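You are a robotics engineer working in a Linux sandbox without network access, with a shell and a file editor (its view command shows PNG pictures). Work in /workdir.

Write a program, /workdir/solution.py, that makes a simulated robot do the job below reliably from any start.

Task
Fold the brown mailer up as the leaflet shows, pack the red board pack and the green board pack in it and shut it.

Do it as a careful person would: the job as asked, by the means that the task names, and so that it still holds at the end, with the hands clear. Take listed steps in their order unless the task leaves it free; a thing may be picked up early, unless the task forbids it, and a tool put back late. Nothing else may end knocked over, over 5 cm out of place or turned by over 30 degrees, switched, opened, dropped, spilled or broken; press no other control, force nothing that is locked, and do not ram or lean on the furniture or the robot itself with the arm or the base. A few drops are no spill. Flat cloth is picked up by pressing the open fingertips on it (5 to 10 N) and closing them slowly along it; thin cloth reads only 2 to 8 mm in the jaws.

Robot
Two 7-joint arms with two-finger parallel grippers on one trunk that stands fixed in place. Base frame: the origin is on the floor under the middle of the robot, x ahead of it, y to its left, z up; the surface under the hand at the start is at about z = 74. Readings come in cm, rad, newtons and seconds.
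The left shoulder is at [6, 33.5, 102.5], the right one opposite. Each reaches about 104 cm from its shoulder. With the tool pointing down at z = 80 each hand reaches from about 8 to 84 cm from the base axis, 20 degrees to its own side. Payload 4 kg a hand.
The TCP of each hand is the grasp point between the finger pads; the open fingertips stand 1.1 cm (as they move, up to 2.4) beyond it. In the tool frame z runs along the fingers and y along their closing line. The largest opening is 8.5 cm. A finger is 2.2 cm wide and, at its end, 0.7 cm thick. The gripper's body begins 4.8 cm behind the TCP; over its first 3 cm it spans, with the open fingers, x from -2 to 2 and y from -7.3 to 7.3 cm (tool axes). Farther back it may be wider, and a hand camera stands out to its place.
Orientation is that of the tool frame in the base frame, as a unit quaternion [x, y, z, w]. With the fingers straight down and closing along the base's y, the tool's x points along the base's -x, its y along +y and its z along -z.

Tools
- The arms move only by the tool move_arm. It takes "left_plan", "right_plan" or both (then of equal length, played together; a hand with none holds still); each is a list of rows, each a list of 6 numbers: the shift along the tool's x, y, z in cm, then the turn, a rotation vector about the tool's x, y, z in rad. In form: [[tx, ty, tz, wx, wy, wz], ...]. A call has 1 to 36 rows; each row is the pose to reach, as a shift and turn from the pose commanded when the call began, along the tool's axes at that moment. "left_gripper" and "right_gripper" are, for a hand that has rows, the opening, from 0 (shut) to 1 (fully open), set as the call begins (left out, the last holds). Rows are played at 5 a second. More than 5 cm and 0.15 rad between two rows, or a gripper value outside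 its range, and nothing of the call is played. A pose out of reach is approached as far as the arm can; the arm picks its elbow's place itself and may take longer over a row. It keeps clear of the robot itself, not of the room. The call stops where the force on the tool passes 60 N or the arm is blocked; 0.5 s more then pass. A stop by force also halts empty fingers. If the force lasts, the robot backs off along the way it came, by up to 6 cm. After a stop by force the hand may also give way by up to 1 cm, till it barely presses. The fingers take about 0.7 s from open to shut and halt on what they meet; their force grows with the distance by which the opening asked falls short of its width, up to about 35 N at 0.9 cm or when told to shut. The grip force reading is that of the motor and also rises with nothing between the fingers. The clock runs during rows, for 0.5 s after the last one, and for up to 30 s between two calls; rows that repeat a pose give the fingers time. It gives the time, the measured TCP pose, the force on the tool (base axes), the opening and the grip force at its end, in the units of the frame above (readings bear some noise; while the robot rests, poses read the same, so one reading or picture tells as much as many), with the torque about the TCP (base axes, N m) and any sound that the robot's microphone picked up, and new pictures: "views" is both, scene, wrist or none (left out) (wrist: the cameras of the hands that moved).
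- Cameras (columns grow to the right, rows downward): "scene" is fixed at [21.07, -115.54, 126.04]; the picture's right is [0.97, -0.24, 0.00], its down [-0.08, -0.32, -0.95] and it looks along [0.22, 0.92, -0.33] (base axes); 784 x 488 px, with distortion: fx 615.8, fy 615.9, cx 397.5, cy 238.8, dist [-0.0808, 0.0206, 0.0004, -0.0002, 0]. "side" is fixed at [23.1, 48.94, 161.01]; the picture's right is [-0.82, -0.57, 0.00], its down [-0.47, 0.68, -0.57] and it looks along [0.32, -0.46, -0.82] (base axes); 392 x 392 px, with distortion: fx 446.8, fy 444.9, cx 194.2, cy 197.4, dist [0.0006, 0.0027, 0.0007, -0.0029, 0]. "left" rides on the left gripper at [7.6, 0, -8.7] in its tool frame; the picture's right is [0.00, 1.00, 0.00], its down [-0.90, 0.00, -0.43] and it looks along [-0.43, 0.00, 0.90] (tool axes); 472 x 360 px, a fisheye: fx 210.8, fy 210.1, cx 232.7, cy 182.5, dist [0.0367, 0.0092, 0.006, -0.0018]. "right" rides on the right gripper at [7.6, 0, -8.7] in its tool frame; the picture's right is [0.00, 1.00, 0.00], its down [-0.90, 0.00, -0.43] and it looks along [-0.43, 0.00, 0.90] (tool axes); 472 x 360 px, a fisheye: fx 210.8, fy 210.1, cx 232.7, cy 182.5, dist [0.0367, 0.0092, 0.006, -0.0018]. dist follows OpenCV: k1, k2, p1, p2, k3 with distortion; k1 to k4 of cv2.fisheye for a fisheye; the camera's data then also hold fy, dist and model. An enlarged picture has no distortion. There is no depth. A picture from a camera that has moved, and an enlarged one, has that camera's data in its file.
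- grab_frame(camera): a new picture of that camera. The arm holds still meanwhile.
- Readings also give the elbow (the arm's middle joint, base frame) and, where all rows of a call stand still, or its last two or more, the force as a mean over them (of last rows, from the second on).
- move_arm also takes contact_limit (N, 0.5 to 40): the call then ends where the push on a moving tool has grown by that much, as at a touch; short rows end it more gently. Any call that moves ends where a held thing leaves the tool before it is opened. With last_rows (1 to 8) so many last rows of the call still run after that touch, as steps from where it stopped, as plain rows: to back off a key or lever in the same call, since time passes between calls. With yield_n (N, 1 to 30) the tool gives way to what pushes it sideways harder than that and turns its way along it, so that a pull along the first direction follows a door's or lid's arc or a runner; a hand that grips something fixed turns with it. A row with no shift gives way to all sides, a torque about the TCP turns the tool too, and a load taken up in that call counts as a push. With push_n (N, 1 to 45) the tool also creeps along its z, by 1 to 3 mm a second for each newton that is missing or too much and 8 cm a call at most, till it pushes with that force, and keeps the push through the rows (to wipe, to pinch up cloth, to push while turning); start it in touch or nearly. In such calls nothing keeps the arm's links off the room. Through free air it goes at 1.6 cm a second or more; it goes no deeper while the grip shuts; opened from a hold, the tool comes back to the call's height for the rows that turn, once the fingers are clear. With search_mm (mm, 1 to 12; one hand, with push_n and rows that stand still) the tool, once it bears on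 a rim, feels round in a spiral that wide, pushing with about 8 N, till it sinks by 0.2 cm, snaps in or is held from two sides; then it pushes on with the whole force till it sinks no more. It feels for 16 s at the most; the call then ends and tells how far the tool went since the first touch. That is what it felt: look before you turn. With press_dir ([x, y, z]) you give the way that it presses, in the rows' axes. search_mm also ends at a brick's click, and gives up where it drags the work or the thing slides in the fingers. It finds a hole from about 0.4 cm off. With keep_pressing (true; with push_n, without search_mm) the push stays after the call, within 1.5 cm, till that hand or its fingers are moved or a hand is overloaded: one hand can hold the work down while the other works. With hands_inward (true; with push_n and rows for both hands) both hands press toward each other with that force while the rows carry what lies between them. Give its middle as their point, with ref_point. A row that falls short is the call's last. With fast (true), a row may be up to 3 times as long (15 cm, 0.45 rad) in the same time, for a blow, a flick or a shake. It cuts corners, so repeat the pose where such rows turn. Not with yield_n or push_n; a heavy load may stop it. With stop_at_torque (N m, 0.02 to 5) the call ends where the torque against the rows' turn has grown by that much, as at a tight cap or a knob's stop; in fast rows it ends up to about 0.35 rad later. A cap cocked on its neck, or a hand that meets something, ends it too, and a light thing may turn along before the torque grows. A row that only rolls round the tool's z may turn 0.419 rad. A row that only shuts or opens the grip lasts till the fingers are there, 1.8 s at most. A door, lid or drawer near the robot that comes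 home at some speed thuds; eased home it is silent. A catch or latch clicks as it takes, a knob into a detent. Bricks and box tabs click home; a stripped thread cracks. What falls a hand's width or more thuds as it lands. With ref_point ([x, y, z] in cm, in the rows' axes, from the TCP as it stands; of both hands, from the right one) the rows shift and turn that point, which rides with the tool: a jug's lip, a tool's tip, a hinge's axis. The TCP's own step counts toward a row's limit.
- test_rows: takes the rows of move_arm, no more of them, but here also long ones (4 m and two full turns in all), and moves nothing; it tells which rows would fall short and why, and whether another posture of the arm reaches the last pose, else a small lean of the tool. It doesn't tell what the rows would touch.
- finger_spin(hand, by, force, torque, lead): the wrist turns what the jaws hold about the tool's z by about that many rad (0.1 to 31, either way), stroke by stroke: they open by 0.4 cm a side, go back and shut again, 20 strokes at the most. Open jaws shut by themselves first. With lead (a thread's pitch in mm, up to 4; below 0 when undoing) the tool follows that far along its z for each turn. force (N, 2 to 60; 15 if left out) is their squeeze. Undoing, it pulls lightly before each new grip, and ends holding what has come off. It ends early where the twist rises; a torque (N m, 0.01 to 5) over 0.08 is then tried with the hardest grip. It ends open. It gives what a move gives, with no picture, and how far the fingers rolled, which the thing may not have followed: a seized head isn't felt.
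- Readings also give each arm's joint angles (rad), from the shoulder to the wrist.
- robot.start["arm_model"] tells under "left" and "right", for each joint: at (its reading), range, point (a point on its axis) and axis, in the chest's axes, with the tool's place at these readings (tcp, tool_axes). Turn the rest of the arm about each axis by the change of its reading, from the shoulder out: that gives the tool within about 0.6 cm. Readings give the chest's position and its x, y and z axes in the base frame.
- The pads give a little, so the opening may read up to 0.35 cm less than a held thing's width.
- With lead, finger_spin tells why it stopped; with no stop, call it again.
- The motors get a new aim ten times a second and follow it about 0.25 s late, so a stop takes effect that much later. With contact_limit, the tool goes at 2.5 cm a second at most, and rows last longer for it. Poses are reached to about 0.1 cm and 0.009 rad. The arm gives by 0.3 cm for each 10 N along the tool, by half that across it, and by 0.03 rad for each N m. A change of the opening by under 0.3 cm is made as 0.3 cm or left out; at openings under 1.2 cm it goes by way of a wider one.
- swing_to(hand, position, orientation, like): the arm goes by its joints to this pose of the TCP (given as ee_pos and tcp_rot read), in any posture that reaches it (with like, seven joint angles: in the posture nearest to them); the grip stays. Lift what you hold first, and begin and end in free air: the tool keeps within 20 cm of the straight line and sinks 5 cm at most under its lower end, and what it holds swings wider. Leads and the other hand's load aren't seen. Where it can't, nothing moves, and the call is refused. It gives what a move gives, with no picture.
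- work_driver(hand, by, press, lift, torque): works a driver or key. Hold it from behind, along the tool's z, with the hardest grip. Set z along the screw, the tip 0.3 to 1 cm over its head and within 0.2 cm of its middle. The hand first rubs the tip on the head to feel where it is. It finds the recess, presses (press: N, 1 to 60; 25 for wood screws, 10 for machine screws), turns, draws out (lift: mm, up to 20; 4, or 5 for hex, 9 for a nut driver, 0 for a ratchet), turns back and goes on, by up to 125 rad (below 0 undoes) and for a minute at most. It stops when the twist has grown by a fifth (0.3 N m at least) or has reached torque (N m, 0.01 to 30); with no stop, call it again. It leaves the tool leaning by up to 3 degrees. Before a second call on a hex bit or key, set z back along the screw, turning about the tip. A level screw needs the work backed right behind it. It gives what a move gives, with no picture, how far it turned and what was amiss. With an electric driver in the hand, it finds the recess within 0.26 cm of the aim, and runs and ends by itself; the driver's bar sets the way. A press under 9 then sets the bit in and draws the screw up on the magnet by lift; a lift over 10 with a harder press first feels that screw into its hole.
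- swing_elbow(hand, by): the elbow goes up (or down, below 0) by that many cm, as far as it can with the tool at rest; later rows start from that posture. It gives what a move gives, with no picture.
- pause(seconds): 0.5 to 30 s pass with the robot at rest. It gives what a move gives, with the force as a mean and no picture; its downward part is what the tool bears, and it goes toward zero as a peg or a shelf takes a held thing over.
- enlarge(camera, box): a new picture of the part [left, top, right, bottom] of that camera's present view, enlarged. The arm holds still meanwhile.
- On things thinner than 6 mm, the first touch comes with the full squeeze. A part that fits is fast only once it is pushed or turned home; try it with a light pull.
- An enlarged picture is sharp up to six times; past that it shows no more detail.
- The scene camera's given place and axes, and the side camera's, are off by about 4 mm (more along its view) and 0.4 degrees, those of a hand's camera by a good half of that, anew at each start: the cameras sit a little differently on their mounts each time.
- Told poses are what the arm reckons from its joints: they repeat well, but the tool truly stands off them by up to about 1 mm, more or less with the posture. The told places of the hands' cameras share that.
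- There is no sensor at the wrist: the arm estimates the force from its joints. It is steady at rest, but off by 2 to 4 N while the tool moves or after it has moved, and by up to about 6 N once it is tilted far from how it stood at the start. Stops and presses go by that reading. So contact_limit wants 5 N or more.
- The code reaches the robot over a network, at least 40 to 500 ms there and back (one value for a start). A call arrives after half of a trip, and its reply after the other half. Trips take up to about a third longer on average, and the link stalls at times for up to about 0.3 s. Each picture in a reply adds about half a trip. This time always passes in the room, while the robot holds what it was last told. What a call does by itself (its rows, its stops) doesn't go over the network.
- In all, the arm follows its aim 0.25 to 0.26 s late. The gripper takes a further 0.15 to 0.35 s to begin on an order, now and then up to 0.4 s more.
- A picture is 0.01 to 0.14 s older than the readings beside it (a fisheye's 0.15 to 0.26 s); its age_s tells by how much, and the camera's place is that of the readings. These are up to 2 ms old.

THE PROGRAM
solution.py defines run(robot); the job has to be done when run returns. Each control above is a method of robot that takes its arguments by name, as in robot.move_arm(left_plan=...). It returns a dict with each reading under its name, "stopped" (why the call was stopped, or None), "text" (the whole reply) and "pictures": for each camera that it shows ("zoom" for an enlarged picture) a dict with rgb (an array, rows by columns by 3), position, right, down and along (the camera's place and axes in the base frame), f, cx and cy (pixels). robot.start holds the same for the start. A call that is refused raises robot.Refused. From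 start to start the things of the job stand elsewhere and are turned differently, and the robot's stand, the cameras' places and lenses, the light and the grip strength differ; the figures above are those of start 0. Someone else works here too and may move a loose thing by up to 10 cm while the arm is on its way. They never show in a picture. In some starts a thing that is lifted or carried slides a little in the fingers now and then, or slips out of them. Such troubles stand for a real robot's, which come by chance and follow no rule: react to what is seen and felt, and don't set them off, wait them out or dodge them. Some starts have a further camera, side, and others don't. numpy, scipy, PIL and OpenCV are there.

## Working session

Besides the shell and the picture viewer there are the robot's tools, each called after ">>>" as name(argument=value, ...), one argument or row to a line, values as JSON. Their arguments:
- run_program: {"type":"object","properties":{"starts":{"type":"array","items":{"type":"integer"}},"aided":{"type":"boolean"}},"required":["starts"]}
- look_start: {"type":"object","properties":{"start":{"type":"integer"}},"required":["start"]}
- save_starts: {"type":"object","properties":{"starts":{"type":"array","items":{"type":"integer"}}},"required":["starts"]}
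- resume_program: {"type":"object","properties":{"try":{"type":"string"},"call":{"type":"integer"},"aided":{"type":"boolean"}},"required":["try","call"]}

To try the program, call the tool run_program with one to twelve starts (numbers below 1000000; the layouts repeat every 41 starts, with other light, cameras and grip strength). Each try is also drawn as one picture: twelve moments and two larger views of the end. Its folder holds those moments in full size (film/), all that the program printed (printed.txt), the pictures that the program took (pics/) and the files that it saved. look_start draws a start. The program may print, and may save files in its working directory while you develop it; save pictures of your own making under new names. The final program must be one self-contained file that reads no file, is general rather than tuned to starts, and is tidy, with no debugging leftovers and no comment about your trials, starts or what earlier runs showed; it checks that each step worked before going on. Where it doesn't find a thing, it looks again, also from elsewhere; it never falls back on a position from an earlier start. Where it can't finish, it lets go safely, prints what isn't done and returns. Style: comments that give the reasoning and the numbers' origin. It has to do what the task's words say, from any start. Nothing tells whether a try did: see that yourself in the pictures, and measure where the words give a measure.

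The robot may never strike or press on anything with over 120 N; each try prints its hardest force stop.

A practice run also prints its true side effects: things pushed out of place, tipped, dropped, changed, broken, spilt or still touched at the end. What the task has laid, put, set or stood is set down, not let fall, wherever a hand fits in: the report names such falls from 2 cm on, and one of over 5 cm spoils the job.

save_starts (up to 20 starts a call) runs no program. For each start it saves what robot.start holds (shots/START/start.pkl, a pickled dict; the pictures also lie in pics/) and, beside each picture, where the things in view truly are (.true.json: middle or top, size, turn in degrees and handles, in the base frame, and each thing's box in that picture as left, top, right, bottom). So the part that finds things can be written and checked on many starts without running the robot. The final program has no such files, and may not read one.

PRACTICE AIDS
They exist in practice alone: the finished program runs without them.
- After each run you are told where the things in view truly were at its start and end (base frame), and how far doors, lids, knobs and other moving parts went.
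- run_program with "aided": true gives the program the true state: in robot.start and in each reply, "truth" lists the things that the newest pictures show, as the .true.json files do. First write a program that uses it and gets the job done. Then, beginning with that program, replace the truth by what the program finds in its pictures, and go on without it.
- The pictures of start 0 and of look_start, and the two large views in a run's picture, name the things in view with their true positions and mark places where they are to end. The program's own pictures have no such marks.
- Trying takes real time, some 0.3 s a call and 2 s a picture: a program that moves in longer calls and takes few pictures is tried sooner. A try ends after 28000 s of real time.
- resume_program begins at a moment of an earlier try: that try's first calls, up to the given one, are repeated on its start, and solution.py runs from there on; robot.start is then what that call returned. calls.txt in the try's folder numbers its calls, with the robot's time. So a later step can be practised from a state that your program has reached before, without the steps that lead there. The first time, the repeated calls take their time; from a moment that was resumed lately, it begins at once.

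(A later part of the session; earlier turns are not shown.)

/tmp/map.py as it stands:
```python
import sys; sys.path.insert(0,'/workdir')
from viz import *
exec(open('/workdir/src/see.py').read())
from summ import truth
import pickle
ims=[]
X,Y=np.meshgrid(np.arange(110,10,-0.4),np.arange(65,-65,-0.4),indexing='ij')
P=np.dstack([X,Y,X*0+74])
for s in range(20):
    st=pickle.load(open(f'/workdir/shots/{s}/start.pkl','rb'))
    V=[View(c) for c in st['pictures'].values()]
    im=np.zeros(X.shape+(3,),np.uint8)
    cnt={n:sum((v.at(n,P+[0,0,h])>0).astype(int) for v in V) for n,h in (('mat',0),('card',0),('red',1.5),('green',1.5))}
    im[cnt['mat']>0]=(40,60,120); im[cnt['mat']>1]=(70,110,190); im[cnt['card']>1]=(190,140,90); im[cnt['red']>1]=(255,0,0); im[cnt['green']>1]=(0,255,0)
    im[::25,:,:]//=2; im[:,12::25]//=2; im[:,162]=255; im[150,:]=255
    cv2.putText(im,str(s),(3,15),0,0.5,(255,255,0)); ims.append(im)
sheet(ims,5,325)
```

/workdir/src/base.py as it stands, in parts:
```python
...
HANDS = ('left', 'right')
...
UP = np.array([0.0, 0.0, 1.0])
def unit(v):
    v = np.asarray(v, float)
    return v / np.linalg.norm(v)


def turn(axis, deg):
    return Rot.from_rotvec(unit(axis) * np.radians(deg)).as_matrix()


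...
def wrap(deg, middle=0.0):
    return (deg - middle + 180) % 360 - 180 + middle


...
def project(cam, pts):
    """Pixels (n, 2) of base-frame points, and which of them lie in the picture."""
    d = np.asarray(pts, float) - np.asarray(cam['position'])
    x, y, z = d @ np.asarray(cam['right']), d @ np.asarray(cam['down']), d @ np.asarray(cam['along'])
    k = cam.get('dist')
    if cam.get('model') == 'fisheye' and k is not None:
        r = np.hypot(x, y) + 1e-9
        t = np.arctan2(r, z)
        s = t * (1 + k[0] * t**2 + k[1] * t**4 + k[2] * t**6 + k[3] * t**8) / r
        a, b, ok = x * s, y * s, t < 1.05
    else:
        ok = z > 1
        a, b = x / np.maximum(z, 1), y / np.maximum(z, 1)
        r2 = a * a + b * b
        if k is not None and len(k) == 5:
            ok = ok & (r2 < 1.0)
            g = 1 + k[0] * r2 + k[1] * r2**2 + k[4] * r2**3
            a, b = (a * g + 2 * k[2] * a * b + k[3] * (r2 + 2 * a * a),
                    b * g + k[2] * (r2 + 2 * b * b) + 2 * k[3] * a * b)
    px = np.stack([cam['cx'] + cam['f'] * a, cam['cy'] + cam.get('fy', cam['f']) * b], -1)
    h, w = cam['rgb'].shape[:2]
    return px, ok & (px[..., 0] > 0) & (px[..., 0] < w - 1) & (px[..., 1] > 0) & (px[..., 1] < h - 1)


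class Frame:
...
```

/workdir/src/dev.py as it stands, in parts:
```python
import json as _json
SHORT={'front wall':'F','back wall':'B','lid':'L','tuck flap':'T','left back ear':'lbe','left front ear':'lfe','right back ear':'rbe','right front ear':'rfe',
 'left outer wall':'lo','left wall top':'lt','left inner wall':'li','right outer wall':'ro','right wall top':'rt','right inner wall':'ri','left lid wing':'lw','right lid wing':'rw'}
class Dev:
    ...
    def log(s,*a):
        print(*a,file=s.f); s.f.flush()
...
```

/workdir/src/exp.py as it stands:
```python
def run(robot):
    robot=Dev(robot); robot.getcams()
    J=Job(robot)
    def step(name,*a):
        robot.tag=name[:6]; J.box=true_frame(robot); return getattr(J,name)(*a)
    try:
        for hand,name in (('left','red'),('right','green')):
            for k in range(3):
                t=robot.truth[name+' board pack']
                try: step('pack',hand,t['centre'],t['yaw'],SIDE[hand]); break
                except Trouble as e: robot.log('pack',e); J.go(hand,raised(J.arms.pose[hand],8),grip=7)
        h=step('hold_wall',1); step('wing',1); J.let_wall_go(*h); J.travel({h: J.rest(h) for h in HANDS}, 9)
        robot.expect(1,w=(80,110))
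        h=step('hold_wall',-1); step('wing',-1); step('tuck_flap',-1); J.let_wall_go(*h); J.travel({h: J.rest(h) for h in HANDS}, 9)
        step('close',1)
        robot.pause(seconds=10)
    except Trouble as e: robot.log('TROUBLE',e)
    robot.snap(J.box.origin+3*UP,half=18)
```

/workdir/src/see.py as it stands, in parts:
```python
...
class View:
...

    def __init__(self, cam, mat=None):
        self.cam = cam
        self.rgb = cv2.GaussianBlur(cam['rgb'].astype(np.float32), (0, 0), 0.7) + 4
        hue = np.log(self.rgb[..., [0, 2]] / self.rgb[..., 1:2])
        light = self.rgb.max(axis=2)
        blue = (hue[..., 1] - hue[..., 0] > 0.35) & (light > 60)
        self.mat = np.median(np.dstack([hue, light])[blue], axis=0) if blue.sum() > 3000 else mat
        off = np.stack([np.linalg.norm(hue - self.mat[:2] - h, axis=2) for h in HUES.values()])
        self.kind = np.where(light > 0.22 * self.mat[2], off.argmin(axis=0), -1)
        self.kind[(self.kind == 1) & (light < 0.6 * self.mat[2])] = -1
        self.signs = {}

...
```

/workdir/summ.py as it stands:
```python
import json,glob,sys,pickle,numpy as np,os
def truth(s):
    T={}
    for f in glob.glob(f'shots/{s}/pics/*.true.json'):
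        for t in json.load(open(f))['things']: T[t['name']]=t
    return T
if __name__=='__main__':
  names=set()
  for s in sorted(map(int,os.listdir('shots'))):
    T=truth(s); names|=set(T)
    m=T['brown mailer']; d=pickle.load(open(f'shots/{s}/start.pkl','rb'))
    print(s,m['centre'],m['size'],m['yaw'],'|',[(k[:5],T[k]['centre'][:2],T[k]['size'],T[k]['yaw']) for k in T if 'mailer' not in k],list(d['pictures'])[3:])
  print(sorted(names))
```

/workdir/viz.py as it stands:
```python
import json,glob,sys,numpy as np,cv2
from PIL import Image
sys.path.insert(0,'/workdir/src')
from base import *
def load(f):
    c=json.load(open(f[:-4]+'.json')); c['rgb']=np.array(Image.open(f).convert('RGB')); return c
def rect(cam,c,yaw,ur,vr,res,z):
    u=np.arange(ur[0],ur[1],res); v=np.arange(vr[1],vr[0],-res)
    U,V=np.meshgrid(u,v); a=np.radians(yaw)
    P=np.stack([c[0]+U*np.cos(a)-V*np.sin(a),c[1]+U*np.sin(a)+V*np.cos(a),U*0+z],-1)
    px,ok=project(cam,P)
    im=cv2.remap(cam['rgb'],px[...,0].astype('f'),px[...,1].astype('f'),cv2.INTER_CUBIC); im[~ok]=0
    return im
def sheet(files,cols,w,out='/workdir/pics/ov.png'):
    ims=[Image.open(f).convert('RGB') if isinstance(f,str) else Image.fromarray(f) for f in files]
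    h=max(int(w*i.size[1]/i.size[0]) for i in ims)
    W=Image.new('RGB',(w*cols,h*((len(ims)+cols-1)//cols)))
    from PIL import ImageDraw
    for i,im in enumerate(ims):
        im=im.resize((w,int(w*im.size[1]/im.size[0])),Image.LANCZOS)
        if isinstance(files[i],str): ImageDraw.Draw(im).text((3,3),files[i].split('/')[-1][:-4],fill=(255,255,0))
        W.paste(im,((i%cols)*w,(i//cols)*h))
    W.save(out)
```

View /workdir/pics/ov.png

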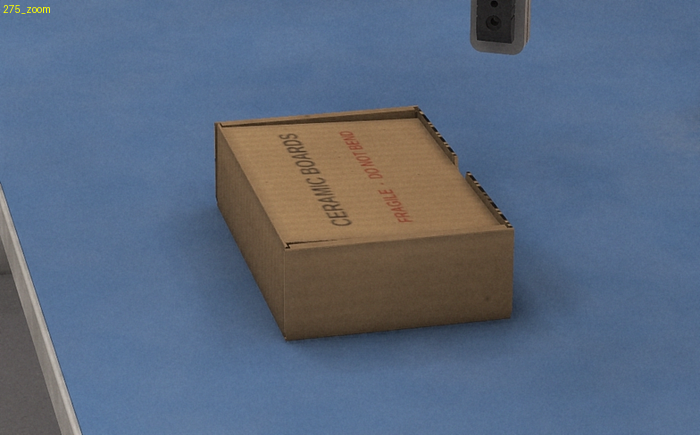

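```bash
cd /workdir; sed -i 's/def __init__(self, cam, mat=None):/def __init__(self, cam, mat=(-0.27, 0.27, 160)):/' src/see.py; python3 /tmp/map.py
```

```text
(no output)
```

View /workdir/pics/ov.png

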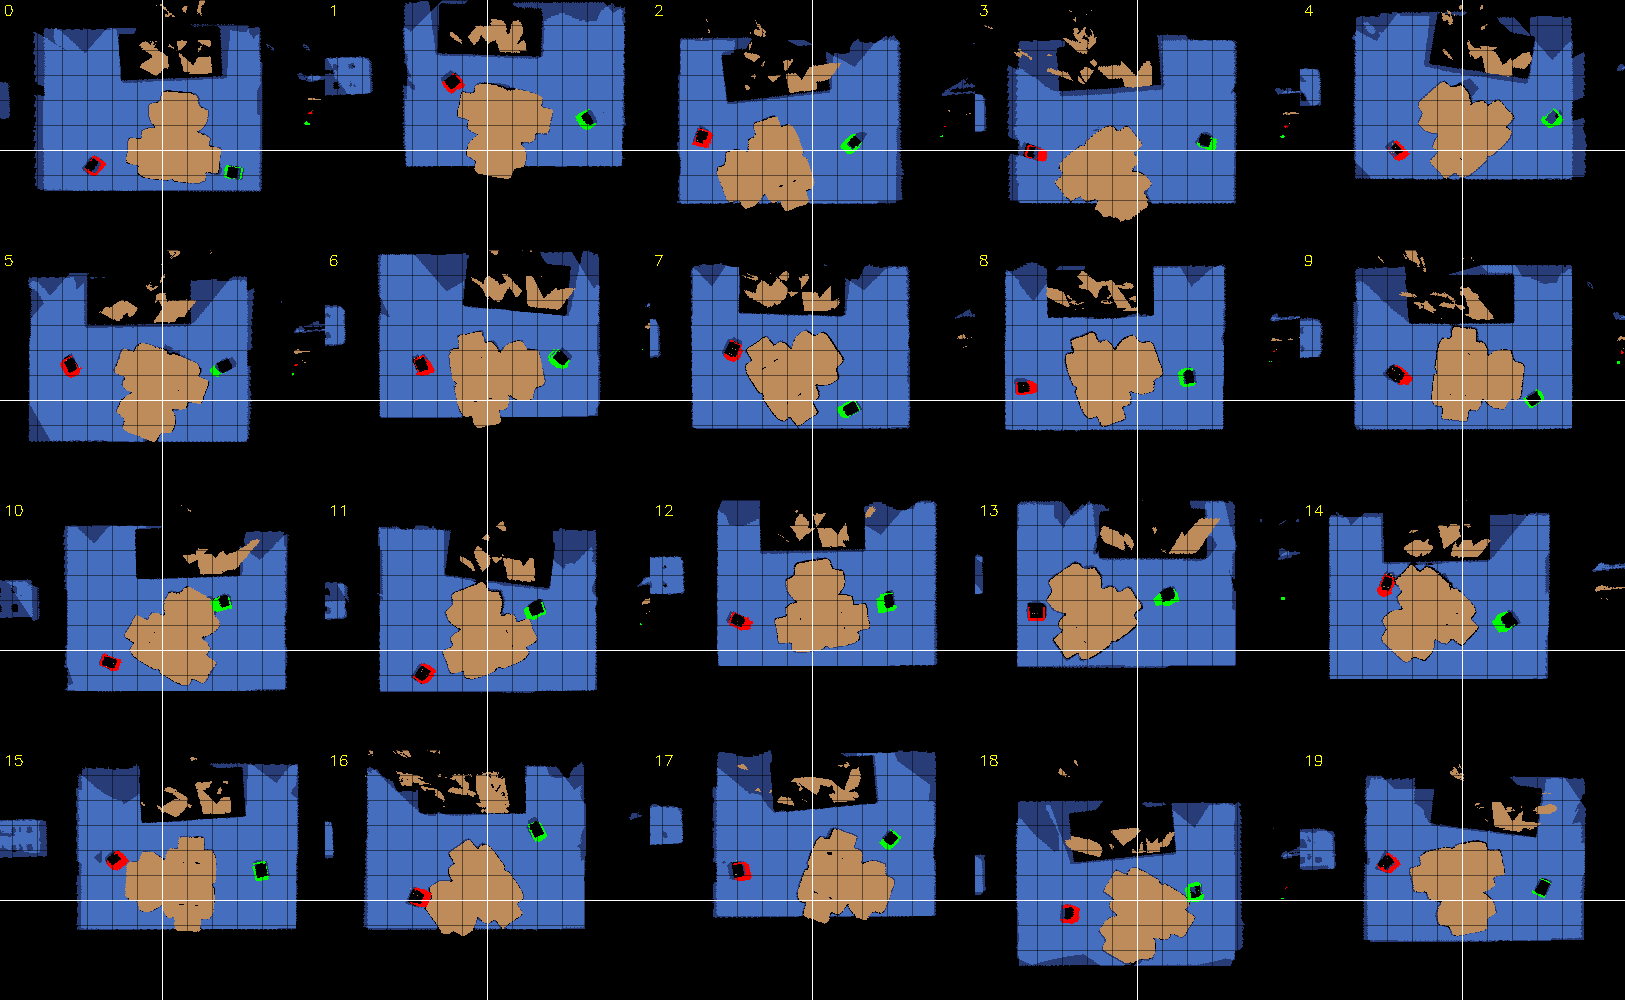

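```bash
cd /workdir; cat > src/see.py <<'E'


TABLE = 74.0
CARD = 0.16
PACK = np.array([5.0, 6.8, 2.1])
HUES = {'mat': (0, 0), 'grey': (0.27, -0.29), 'card': (0.44, -0.54), 'red': (1.15, -0.2), 'green': (-0.35, -0.68)}
CELL = 0.5
GRID = np.dstack(np.meshgrid(np.arange(10, 115, CELL), np.arange(-70, 70, CELL), indexing='ij'))


def outline(corners, spacing=0.5):
    """Evenly spaced points round a polygon."""
    corners = np.array(corners, float)
    return np.vstack([np.linspace(a, b, int(np.linalg.norm(b - a) / spacing) + 1, endpoint=False)
                      for a, b in zip(corners, np.roll(corners, -1, axis=0))])


def cut_panels():
    """Each panel of the blank: the panel it hangs on, a point of its crease, the crease's axis, its outline."""
    panels = {}

    def add(name, parent, crease, corners):
        crease = np.array([*crease, 0])
        panels[name] = parent, crease, unit(np.cross(crease, UP)), outline([(u, v, 0) for u, v in corners])

    for name, parent, v, half in (
            ('base', None, 1, [(8.84, -5.6), (8.84, 5.65)]),
            ('front', 'base', -5.6, [(8.6, -5.6), (8.6, -10.23), (1.05, -10.23), (0.7, -9.35)]),
            ('back', 'base', 5.65, [(8.6, 5.65), (8.6, 10.3)]),
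            ('lid', 'back', 10.3, [(8, 10.3), (8, 21.32)]),
            ('tuck', 'lid', 21.32, [(7.6, 21.32), (7.6, 23.45), (7.33, 24.45), (6.6, 25.18), (5.6, 25.45)])):
        add(name, parent, (0, v), half + [(-a, b) for a, b in half[::-1]])
    ear = [(8.6, 5.85), (13.4, 5.9), (13.75, 6.3), (13.75, 8.55), (11.2, 9.95), (8.6, 10.1)]
    for s in (1, -1):
        for name, parent, u, corners in (
                ('back ear', 'back', 8.6, ear),
                ('front ear', 'front', 8.6, [(a, -b) for a, b in ear]),
                ('outer', 'base', 8.84, [(8.84, -5.65), (13.53, -5.65), (13.53, 5.65), (8.84, 5.65)]),
                ('top', ('outer', s), 13.53, [(13.53, -5.65), (14.01, -5.35), (14.01, 5.35), (13.53, 5.65)]),
                ('inner', ('top', s), 14.01, [(14.01, -5.35), (18.6, -5.05), (18.6, 5.05), (14.01, 5.35)]),
                ('wing', 'lid', 8, [(8, 10.6), (9.4, 11.2), (10.7, 12.3), (11.6, 13.8), (11.9, 15.2), (11.9, 19.45),
                                    (8, 20.85)])):
            add((name, s), parent, (u * s, 0), [(a * s, b) for a, b in corners])
    return panels


PANELS = cut_panels()


def mailer_shape(folds):
    """The panels' outlines in the mailer's own frame, with the creases at these angles (0 if left out)."""
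    placed, loops = {None: (np.eye(3), CARD / 2 * UP)}, []
    for name, (parent, crease, axis, points) in PANELS.items():
        axes, origin = placed[parent]
        bent = axes @ turn(axis, folds.get(name, 0))
        placed[name] = bent, origin + (axes - bent) @ crease
        loops.append(placed[name][1] + points @ bent.T)
    return loops


def block_shape(size):
    """The outlines of the top and the four sides of a block that stands on its frame's origin."""
    foot = np.array([(-1, -1, 0), (1, -1, 0), (1, 1, 0), (-1, 1, 0)]) * size / 2
    top = foot + size[2] * UP
    return [outline(top, 0.3)] + [outline([foot[i - 1], foot[i], top[i], top[i - 1]], 0.3) for i in range(4)]


class View:
    """A picture with each pixel sorted by its hue."""

    def __init__(self, name, cam, mat=(-0.27, 0.27, 160)):
        self.name, self.cam = name, cam
        self.rgb = cv2.GaussianBlur(cam['rgb'].astype(np.float32), (0, 0), 0.7) + 4
        hue = np.log(self.rgb[..., [0, 2]] / self.rgb[..., 1:2])
        light = self.rgb.max(axis=2)
        blue = (hue[..., 1] - hue[..., 0] > 0.35) & (hue[..., 1] > 0.05) & (light > 60)
        self.mat = np.median(np.dstack([hue, light])[blue], axis=0) if blue.sum() > 3000 else mat
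        off = np.stack([np.linalg.norm(hue - self.mat[:2] - h, axis=2) for h in HUES.values()])
        self.kind = np.where(light > 0.22 * self.mat[2], off.argmin(axis=0), -1)
        self.kind[(self.kind == 1) & (light < 0.6 * self.mat[2])] = -1
        self.signs = {}

    def sign(self, colour):
        """+1 where that colour is, below 0 where another is, 0 where it is too dark to tell (the hands)."""
        if colour not in self.signs:
            values = np.array([-1, -0.5, -1, 0, 0, 0], np.float32)
            values[list(HUES).index(colour)] = 1
            sign = values[self.kind]
            if colour in ('red', 'green'):
                blobs = cv2.morphologyEx((sign > 0).astype(np.uint8), cv2.MORPH_CLOSE, np.ones((7, 7)))
                for rim in cv2.findContours(blobs, cv2.RETR_EXTERNAL, cv2.CHAIN_APPROX_SIMPLE)[0]:
                    cv2.fillConvexPoly(sign, cv2.convexHull(rim), 1)
            self.signs[colour] = sign
        return self.signs[colour]

    def at(self, colour, points):
        px, ok = project(self.cam, points)
        px = np.where(ok[..., None], px, 0).round().astype(int)
        return np.where(ok, self.sign(colour)[px[..., 1], px[..., 0]], 0)

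    def cover(self, loops, cam=None):
        """The pixels that these outlines (base frame) would fill."""
        mask = np.zeros(self.kind.shape, np.uint8)
        for loop in loops:
            cv2.fillPoly(mask, [np.clip(project(cam or self.cam, loop)[0] * 16, -1e5, 1e5).astype(np.int32)], 1, shift=4)
        return mask

    def edges(self, colour, loops, cam, reach):
        """Where the picture shows the edge of that colour near the silhouette of the outlines:
        which of their points, their outward normals, how many pixels off, and whether an edge was there."""
        px, ok = project(cam, np.vstack(loops))
        parts = np.split(px, np.cumsum([len(loop) for loop in loops])[:-1])
        along = np.vstack([np.roll(p, -1, axis=0) - np.roll(p, 1, axis=0) for p in parts])
        normal = along[:, ::-1] * [1, -1] / (np.linalg.norm(along, axis=1, keepdims=True) + 1e-9)

        def sample(image, steps):
            at = (px[:, None] + normal[:, None] * np.array(steps)[:, None]).astype(np.float32)
            return cv2.remap(image, at[..., 0], at[..., 1], cv2.INTER_LINEAR)

        filled = sample(self.cover(loops, cam), [-4, -1.7, 1.7, 4]).astype(int)
        way = filled[:, :2].sum(axis=1) - filled[:, 2:].sum(axis=1)
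        which = np.flatnonzero(ok & (abs(way) == 2))
        if not len(which):
            return which, normal[which], np.zeros(0), np.zeros(0, bool)
        px, normal = px[which], normal[which] * np.sign(way[which])[:, None]
        steps = np.arange(-reach - 3, reach + 4)
        sign, rgb = sample(self.sign(colour), steps), sample(self.rgb, steps)
        contrast = sign[:, :-6] + sign[:, 1:-5] + sign[:, 2:-4] - sign[:, 4:-2] - sign[:, 5:-1] - sign[:, 6:]
        best = (contrast - 0.08 * abs(steps[3:-3])).argmax(axis=1)
        row = np.arange(len(px))
        near = rgb[row[:, None], best[:, None] + np.arange(7)]
        span = near[:, :1] - near[:, 6:]
        share = np.clip(((near - near[:, 6:]) * span).sum(axis=2) / ((span**2).sum(axis=2) + 1), 0, 1)
        return which, normal, steps[best] + share.sum(axis=1) - 0.5, contrast[row, best] > 3.6


def search(views, colour, loops, yaws, within):
    """The frame on the table in which these outlines are best covered by that colour in all the views."""
    inner = np.vstack([loop.mean(axis=0) + t * (loop - loop.mean(axis=0)) for loop in loops
                       for t in np.linspace(0.05, 0.98, 16)])
    level = 2 * np.round(inner[:, 2] / 2)
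    maps = {}
    for z in np.unique(level):
        points = np.dstack([GRID, np.full(GRID.shape[:2], TABLE + z)])
        signs = np.array([v.at(colour, points) for v in views])
        bare = np.any([v.at('mat', points) > 0 for v in views], axis=0)
        maps[z] = (signs.sum(axis=0) / np.maximum((signs != 0).sum(axis=0), 1.5) - 0.7 * bare).astype(np.float32)
    half = int(np.linalg.norm(inner[:, :2], axis=1).max() / CELL) + 2
    best = -np.inf, None
    for yaw in yaws:
        cells = np.round(inner[:, :2] @ turn(UP, yaw)[:2, :2].T / CELL).astype(int) + half
        score, count = 0, 0
        for z in maps:
            stencil = np.zeros((2 * half + 1,) * 2, np.float32)
            stencil[tuple(cells[level == z].T)] = 1
            score, count = score + cv2.filter2D(maps[z], -1, stencil), count + stencil.sum()
        score = np.where(within, cv2.GaussianBlur(score / count, (0, 0), 1), -9)
        if score.max() > best[0]:
            best = score.max(), Frame([*GRID.reshape(-1, 2)[score.argmax()], TABLE], yaw)
    return best[1]


def fit(views, colour, outlines, start, leeway, camera=lambda p, view: view.cam, reaches=(10, 8, 6, 4, 3, 3)):
    """Adjusts the numbers p till outlines(p) lie on the edges in the views. Returns them and the share of the
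    silhouette that then has an edge on it."""
    start, leeway = np.array(start, float), np.array(leeway, float)
    p, swell = start.copy(), 0.0
    for reach in reaches:
        loops = outlines(p)
        tried = [p] + list(p + 0.01 * np.diag(leeway))
        moved = [np.vstack(outlines(q)) for q in tried]
        slopes, misses, seen = [], [], []
        for view in views:
            which, normal, miss, found = view.edges(colour, loops, camera(p, view), reach)
            out = np.array([(project(camera(q, view), m[which])[0] * normal).sum(axis=1) for q, m in zip(tried, moved)])
            slopes.append(np.column_stack([(out[1:] - out[0]).T / 0.01, np.full(len(which), 0.3)]))
            misses.append(miss - swell)
            seen.append(found)
        slopes, misses, seen = np.vstack(slopes), np.hstack(misses), np.hstack(seen)
        step = np.zeros(len(p) + 1)
        for _ in range(4):
            weight = 0.3 * seen / (1 + ((misses - slopes @ step) / (0.05 * reach**2 + 0.2))**2)
            step = np.linalg.solve((slopes.T * weight) @ slopes + np.eye(len(step)),
                                   slopes.T @ (weight * misses) - np.append((p - start) / leeway, swell / 0.3))
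        p, swell = p + step[:-1] * leeway, swell + 0.3 * step[-1]
    return p, (seen & (abs(misses - slopes @ step) < 2)).sum() / max(len(seen), 30)


def placed(loops, p):
    """Outlines set on the table at x, y and yaw, the first three of p."""
    frame = Frame([p[0], p[1], TABLE], p[2])
    return [frame.at(loop) for loop in loops]


def remounted(cam, error):
    """The camera shifted (cm) and turned (degrees) along its own axes."""
    axes = np.column_stack([cam['right'], cam['down'], cam['along']])
    right, down, along = (axes @ Rot.from_rotvec(np.radians(error[3:])).as_matrix()).T
    return dict(cam, position=cam['position'] + axes @ error[:3], right=right, down=down, along=along)
E
cat > /tmp/t1.py <<'E'
import sys,time; sys.path.insert(0,'/workdir')
from viz import *
exec(open('/workdir/src/see.py').read())
from summ import truth
import pickle
acc=0;n=0
for s in range(20):
    st=pickle.load(open(f'/workdir/shots/{s}/start.pkl','rb')); T=truth(s); t0=time.time()
    V=[View(k,c) for k,c in st['pictures'].items()]; H=[v for v in V if v.name in HANDS]; V=V[:3]
    line=f'{s} '
    for name,col,L,yaws in (('brown mailer','card',mailer_shape({}),range(0,360,4)),('red board pack','red',block_shape(PACK),range(0,180,12)),('green board pack','green',block_shape(PACK),range(0,180,12))):
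        F=search(V,col,L,yaws,(abs(GRID[...,1])<50)&(GRID[...,0]<90))
        p,q=fit(H,col,lambda p:placed(L,p),[*F.origin[:2],F.yaw],[2,2,10])
        t=T[name]; tr=np.array([*t['centre'][:2],t['yaw']]); k=1 if col=='card' else 2
        e0=np.array([*F.origin[:2],F.yaw])-tr; e=p-tr; e0[2]=wrap(e0[2]*k)/k; e[2]=wrap(e[2]*k)/k
        line+=f'| {e0.round(1).tolist()} {e.round(2).tolist()} {q:.2f} '
        if col=='card':
            for v in H:
                pp,qq=fit([v],col,lambda p:placed(L,p),p,[2,2,10]); im=rect(v.cam,pp[:2],pp[2],(-20,20),(-12,27),0.035,74.08).astype('f'); ok=(im.max(2,keepdims=True)>90); acc=acc+im*ok; n=n+ok
    print(line.replace(', ',','),round(time.time()-t0,1))
im=(acc/np.maximum(n,1)).astype(np.uint8)
for l in mailer_shape({}): cv2.polylines(im,[(np.column_stack([(l[:,0]+20)/0.035,(27-l[:,1])/0.035])*16).astype(np.int32)],True,(255,255,0),1,shift=4)
Image.fromarray(im).save('/workdir/pics/ov.png')
E
python3 /tmp/t1.py
```

```text
0 | [0.2,0.2,0.0] [0.12,-0.24,-0.29] 0.86 | [-0.2,-0.6,-6.0] [-0.07,-0.4,-0.62] 0.97 | [0.0,0.1,8.0] [0.14,-0.11,0.3] 0.69  1.0
1 | [0.1,-0.5,1.0] [-0.19,-0.35,-0.29] 0.90 | [-0.1,-0.2,-14.0] [-0.07,-0.2,-0.37] 0.89 | [-0.4,0.8,82.0] [0.7,-0.63,82.35] 0.40  0.9
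2 | [-0.2,-0.6,-1.0] [-0.06,-0.22,-0.43] 0.92 | [-0.1,0.0,2.0] [-0.11,-0.38,1.44] 0.94 | [-0.2,0.8,-11.0] [0.05,0.08,3.13] 0.60  0.9
3 | [-0.2,0.1,0.0] [-0.0,-0.39,0.15] 0.94 | [0.1,-0.2,-6.0] [0.03,-0.31,0.03] 0.77 | [-0.3,-0.6,15.0] [-0.29,-0.21,0.12] 0.86  0.8
4 | [0.2,-1.0,0.0] [-0.28,-0.21,-0.02] 0.81 | [-0.2,-0.5,2.0] [-0.1,-0.12,0.81] 0.88 | [-0.3,0.0,-22.0] [-0.48,0.34,-1.09] 0.63  0.8
5 | [0.0,-0.2,-1.0] [-0.38,0.03,0.12] 0.93 | [0.0,0.6,15.0] [-0.26,0.06,0.8] 0.59 | [-49.7,10.0,-29.0] [-49.7,10.0,-29.0] 0.00  1.0
6 | [-0.7,-0.1,1.0] [-0.16,-0.35,-0.14] 0.87 | [-0.6,-0.8,-18.0] [-0.22,-0.18,-0.89] 0.86 | [-0.3,-0.3,16.0] [-0.19,-0.41,1.83] 0.84  0.9
7 | [0.5,0.2,-2.0] [0.02,-0.04,-0.08] 0.90 | [0.2,-0.1,6.0] [-0.0,-0.05,1.6] 0.64 | [-36.4,34.9,-6.0] [-36.4,34.9,-6.0] 0.00  0.9
8 | [-0.2,-0.3,0.0] [-0.07,-0.31,-0.16] 0.89 | [-0.3,-0.5,-4.0] [-0.08,-0.23,-1.06] 0.69 | [-0.5,-0.4,-2.0] [-0.27,-0.36,-1.49] 0.79  1.0
9 | [0.2,-0.3,-1.0] [-0.51,-0.1,0.27] 0.85 | [-0.4,-0.4,5.0] [-0.51,0.0,2.2] 0.71 | [-0.3,-0.2,-10.0] [-0.26,-0.2,0.48] 0.72  0.9
10 | [0.2,-0.5,1.0] [0.15,-0.44,-0.02] 0.71 | [-0.1,-0.5,-3.0] [0.19,-0.03,0.18] 0.65 | [-0.6,0.5,-14.0] [-0.73,-0.41,0.47] 0.60  0.9
11 | [-0.4,-0.2,1.0] [-0.25,-0.07,-0.43] 0.86 | [-0.3,0.1,-7.0] [-0.25,-0.24,0.54] 0.73 | [-56.5,66.2,-22.0] [-56.5,66.2,-22.0] 0.00  1.0
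12 | [0.4,-0.5,0.0] [0.0,-0.23,-0.4] 0.88 | [-0.1,0.2,0.0] [-0.05,-0.04,-0.22] 0.59 | [-0.3,0.3,-15.0] [-0.2,-0.07,-3.09] 0.92  0.8
13 | [0.0,0.2,-1.0] [0.09,0.21,-0.3] 0.90 | [-0.4,0.1,-2.0] [-0.42,0.21,-0.4] 0.77 | [-61.6,-30.6,-8.0] [-61.6,-30.6,-8.0] 0.00  0.8
14 | [-0.2,0.4,1.0] [-0.18,0.13,-0.33] 0.81 | [-0.2,-0.2,-9.0] [0.12,-0.09,-0.89] 0.92 | [-0.7,1.2,79.0] [-0.67,1.03,81.02] 0.48  0.9
15 | [-0.2,0.3,-1.0] [0.09,0.2,0.51] 0.74 | [-0.5,-0.8,-16.0] [-0.28,-0.3,-2.75] 0.81 | [-0.2,0.3,-6.0] [0.17,0.4,-1.67] 0.70  0.9
16 | [0.3,0.2,0.0] [0.13,-0.02,-0.21] 0.92 | [-0.3,-1.1,87.0] [0.39,-1.23,88.54] 0.43 | [-65.8,8.8,63.0] [-65.8,8.8,63.0] 0.00  0.9
17 | [-0.6,0.5,0.0] [-0.1,-0.06,0.4] 0.89 | [-0.3,-0.3,-3.0] [-0.07,-0.11,1.62] 0.87 | [-61.7,1.1,-48.0] [-61.7,1.1,-48.0] 0.00  0.9
18 | [-0.2,-0.5,1.0] [-0.28,0.02,0.43] 0.96 | [-0.3,0.0,-1.0] [-0.41,-0.06,0.86] 0.87 | [-0.4,0.3,-14.0] [-0.61,-0.04,-1.03] 0.76  0.9
19 | [0.5,-0.2,-2.0] [0.01,-0.08,-0.19] 0.75 | [-0.4,-1.1,-68.0] [-0.52,-1.72,-84.08] 0.19 | [0.1,0.1,5.0] [-0.18,0.04,-1.31] 0.71  0.8
```

View /workdir/pics/ov.png

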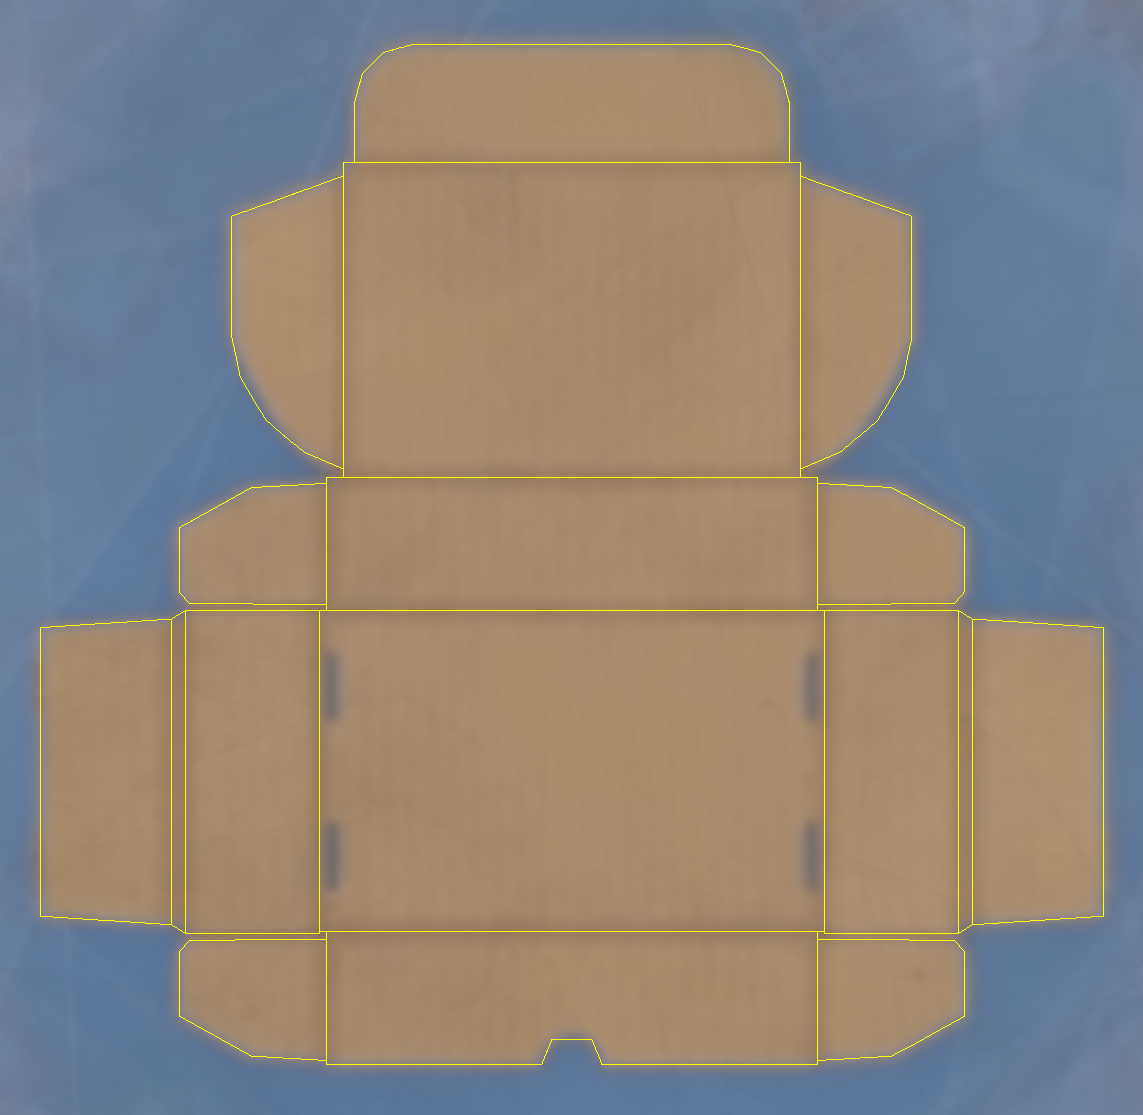

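```bash
cd /workdir && ls && cat mk.sh && cat src/base.py
```

```text
lg
mk.sh
pics
runs
shots
solution.py
src
start0
summ.py
viz.py
z.py
cd /workdir; cat src/base.py src/job.py src/dev.py src/exp.py > solution.py; python3 -c "import solution"
import re

import numpy as np
import cv2
from scipy.spatial.transform import Rotation as Rot

HANDS = ('left', 'right')
OTHER = {'left': 'right', 'right': 'left'}
SIDE = {'left': 1, 'right': -1}
MID_SPIN = {'left': -50, 'right': 50}
FULL_OPEN = 8.5
UP = np.array([0.0, 0.0, 1.0])


def unit(v):
    v = np.asarray(v, float)
    return v / np.linalg.norm(v)


def turn(axis, deg):
    return Rot.from_rotvec(unit(axis) * np.radians(deg)).as_matrix()


def sin(deg):
    return np.sin(np.radians(deg))


def cos(deg):
    return np.cos(np.radians(deg))


def wrap(deg, middle=0.0):
    return (deg - middle + 180) % 360 - 180 + middle


def bearing(v):
    return np.degrees(np.arctan2(v[1], v[0]))


def heading(deg):
    return np.array([cos(deg), sin(deg)])


def attitude(lean, spin):
    """Tool axes. From fingers-down with the camera toward the bearing `spin`, the hand's
    body is leant along the level vector `lean`, whose length is the angle in degrees."""
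    tilt = Rot.from_rotvec(np.radians([-lean[1], lean[0], 0])).as_matrix()
    return tilt @ turn(UP, spin) @ np.diag([1.0, -1.0, -1.0])


def lean_and_spin(axes, hand):
    """The inverse of attitude, with the spin counted within the range of that hand's last joint."""
    back = -axes[:, 2]
    lean = heading(bearing(back)) * np.degrees(np.arccos(np.clip(back[2], -1, 1)))
    camera = Rot.from_rotvec(np.radians([lean[1], -lean[0], 0])).apply(axes[:, 0])
    return np.append(lean, wrap(bearing(camera), MID_SPIN[hand]))


def tip_length(opening):
    """How far the fingertips stand beyond the TCP: they swing on 5.75 cm links, 1.1 cm open, 2.4 cm shut."""
    return np.sqrt(5.75**2 - (opening / 2 - 0.55)**2) - 3.3


def project(cam, pts):
    """Pixels (n, 2) of base-frame points, and which of them lie in the picture."""
    d = np.asarray(pts, float) - np.asarray(cam['position'])
    x, y, z = d @ np.asarray(cam['right']), d @ np.asarray(cam['down']), d @ np.asarray(cam['along'])
    k = cam.get('dist')
    if cam.get('model') == 'fisheye' and k is not None:
        r = np.hypot(x, y) + 1e-9
        t = np.arctan2(r, z)
        s = t * (1 + k[0] * t**2 + k[1] * t**4 + k[2] * t**6 + k[3] * t**8) / r
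        a, b, ok = x * s, y * s, t < 1.05
    else:
        ok = z > 1
        a, b = x / np.maximum(z, 1), y / np.maximum(z, 1)
        r2 = a * a + b * b
        if k is not None and len(k) == 5:
            ok = ok & (r2 < 1.0)
            g = 1 + k[0] * r2 + k[1] * r2**2 + k[4] * r2**3
            a, b = (a * g + 2 * k[2] * a * b + k[3] * (r2 + 2 * a * a),
                    b * g + k[2] * (r2 + 2 * b * b) + 2 * k[3] * a * b)
    px = np.stack([cam['cx'] + cam['f'] * a, cam['cy'] + cam.get('fy', cam['f']) * b], -1)
    h, w = cam['rgb'].shape[:2]
    return px, ok & (px[..., 0] > 0) & (px[..., 0] < w - 1) & (px[..., 1] > 0) & (px[..., 1] < h - 1)


class Frame:
    def __init__(self, origin, yaw):
        self.origin, self.yaw, self.axes = np.array(origin, float), yaw, turn(UP, yaw)

    def at(self, local):
        return self.origin + np.asarray(local, float) @ self.axes.T

    def local(self, point):
        return (np.asarray(point, float) - self.origin) @ self.axes

    def sub(self, origin, yaw):
        return Frame(self.at(origin), self.yaw + yaw)

    def pose(self, place, lean, spin, point=(0, 0, 2.4)):
        """The tool pose that puts `point` (tool axes; the shut fingertips if left out) at `place`."""
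        axes = self.axes @ attitude(lean, spin)
        return self.at(place) - axes @ np.asarray(point, float), axes


class Arms:
    def __init__(self, robot):
        self.robot = robot
        self.last = robot.start
        self.pose = {}
        self.grip = {}
        self.sync()

    def measured(self, hand):
        return (np.array(self.last[hand + '_ee_pos'], float),
                Rot.from_quat(self.last[hand + '_tcp_rot']).as_matrix())

    def force(self, hand):
        return np.array(self.last[hand + '_wrist_force'], float)

    def opening(self, hand):
        return self.last[hand + '_opening']

    def sync(self, hands=HANDS):
        for hand in hands:
            self.pose[hand] = self.measured(hand)

    def rows(self, paths, step, swing):
        rows = {h: [] for h in paths}
        now = {h: self.pose[h] for h in paths}
        for i in range(max(len(p) for p in paths.values())):
            goal = {h: p[min(i, len(p) - 1)] for h, p in paths.items()}
            ends = {h: (lean_and_spin(now[h][1], h), lean_and_spin(goal[h][1], h)) for h in paths}

            def between(h, t):
                a = ends[h][0] + t * (ends[h][1] - ends[h][0])
                return now[h][0] + t * (goal[h][0] - now[h][0]), attitude(a[:2], a[2])

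            n = 1
            for h in paths:
                rate = max(Rot.from_matrix(between(h, t)[1].T @ between(h, t + 0.05)[1]).magnitude() / 0.05
                           for t in (0, 0.5, 0.95))
                n = max(n, int(np.ceil(max(np.linalg.norm(goal[h][0] - now[h][0]) / step, rate / swing))))
            for h in paths:
                rows[h] += [between(h, k / n) for k in range(1, n + 1)]
            now = goal
        return rows

    def move(self, paths, step=4.5, swing=0.14, grip=None, hold=0, carrying=False, **options):
        """Takes the hands through their lists of poses, in step. Returns why it ended early, or None."""
        rows = {h: r + r[-1:] * hold for h, r in self.rows(paths, step, swing).items()}
        total, i = len(next(iter(rows.values()))), 0
        while i < total:
            n = min(36, total - i)
            plans = {}
            for h in rows:
                p0, r0 = self.pose[h]
                plans[h] = [list(r0.T @ (p - p0)) + list(Rot.from_matrix(r0.T @ r).as_rotvec())
                            for p, r in rows[h][i:i + n]]
                n = min([n] + [k for k, row in enumerate(plans[h]) if np.linalg.norm(row[3:]) > 2.0])
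            args = {h + '_plan': [[float(x) for x in row] for row in plans[h][:n]] for h in plans}
            if grip:
                self.grip.update(grip)
                args.update({h + '_gripper': float(np.clip(g / FULL_OPEN, 0, 1)) for h, g in grip.items()})
            self.last = self.robot.move_arm(**args, **options)
            why = self.last['stopped'] or ('short' if 'as far as the arm can' in self.last['text'] else None)
            if why and 'left the tool' in why and not carrying:
                for h in HANDS:
                    rows.setdefault(h, [self.pose[h]] * total)
                self.sync()
                i = min(i + int(re.search(r'row (\d+)', why).group(1)) - 1, total - 1)
                grip = dict(self.grip)
                continue
            if why:
                self.sync(HANDS if self.last['stopped'] else rows)
                return why
            grip = None
            i += n
            for h in rows:
                self.pose[h] = rows[h][i - 1]
        return None
```

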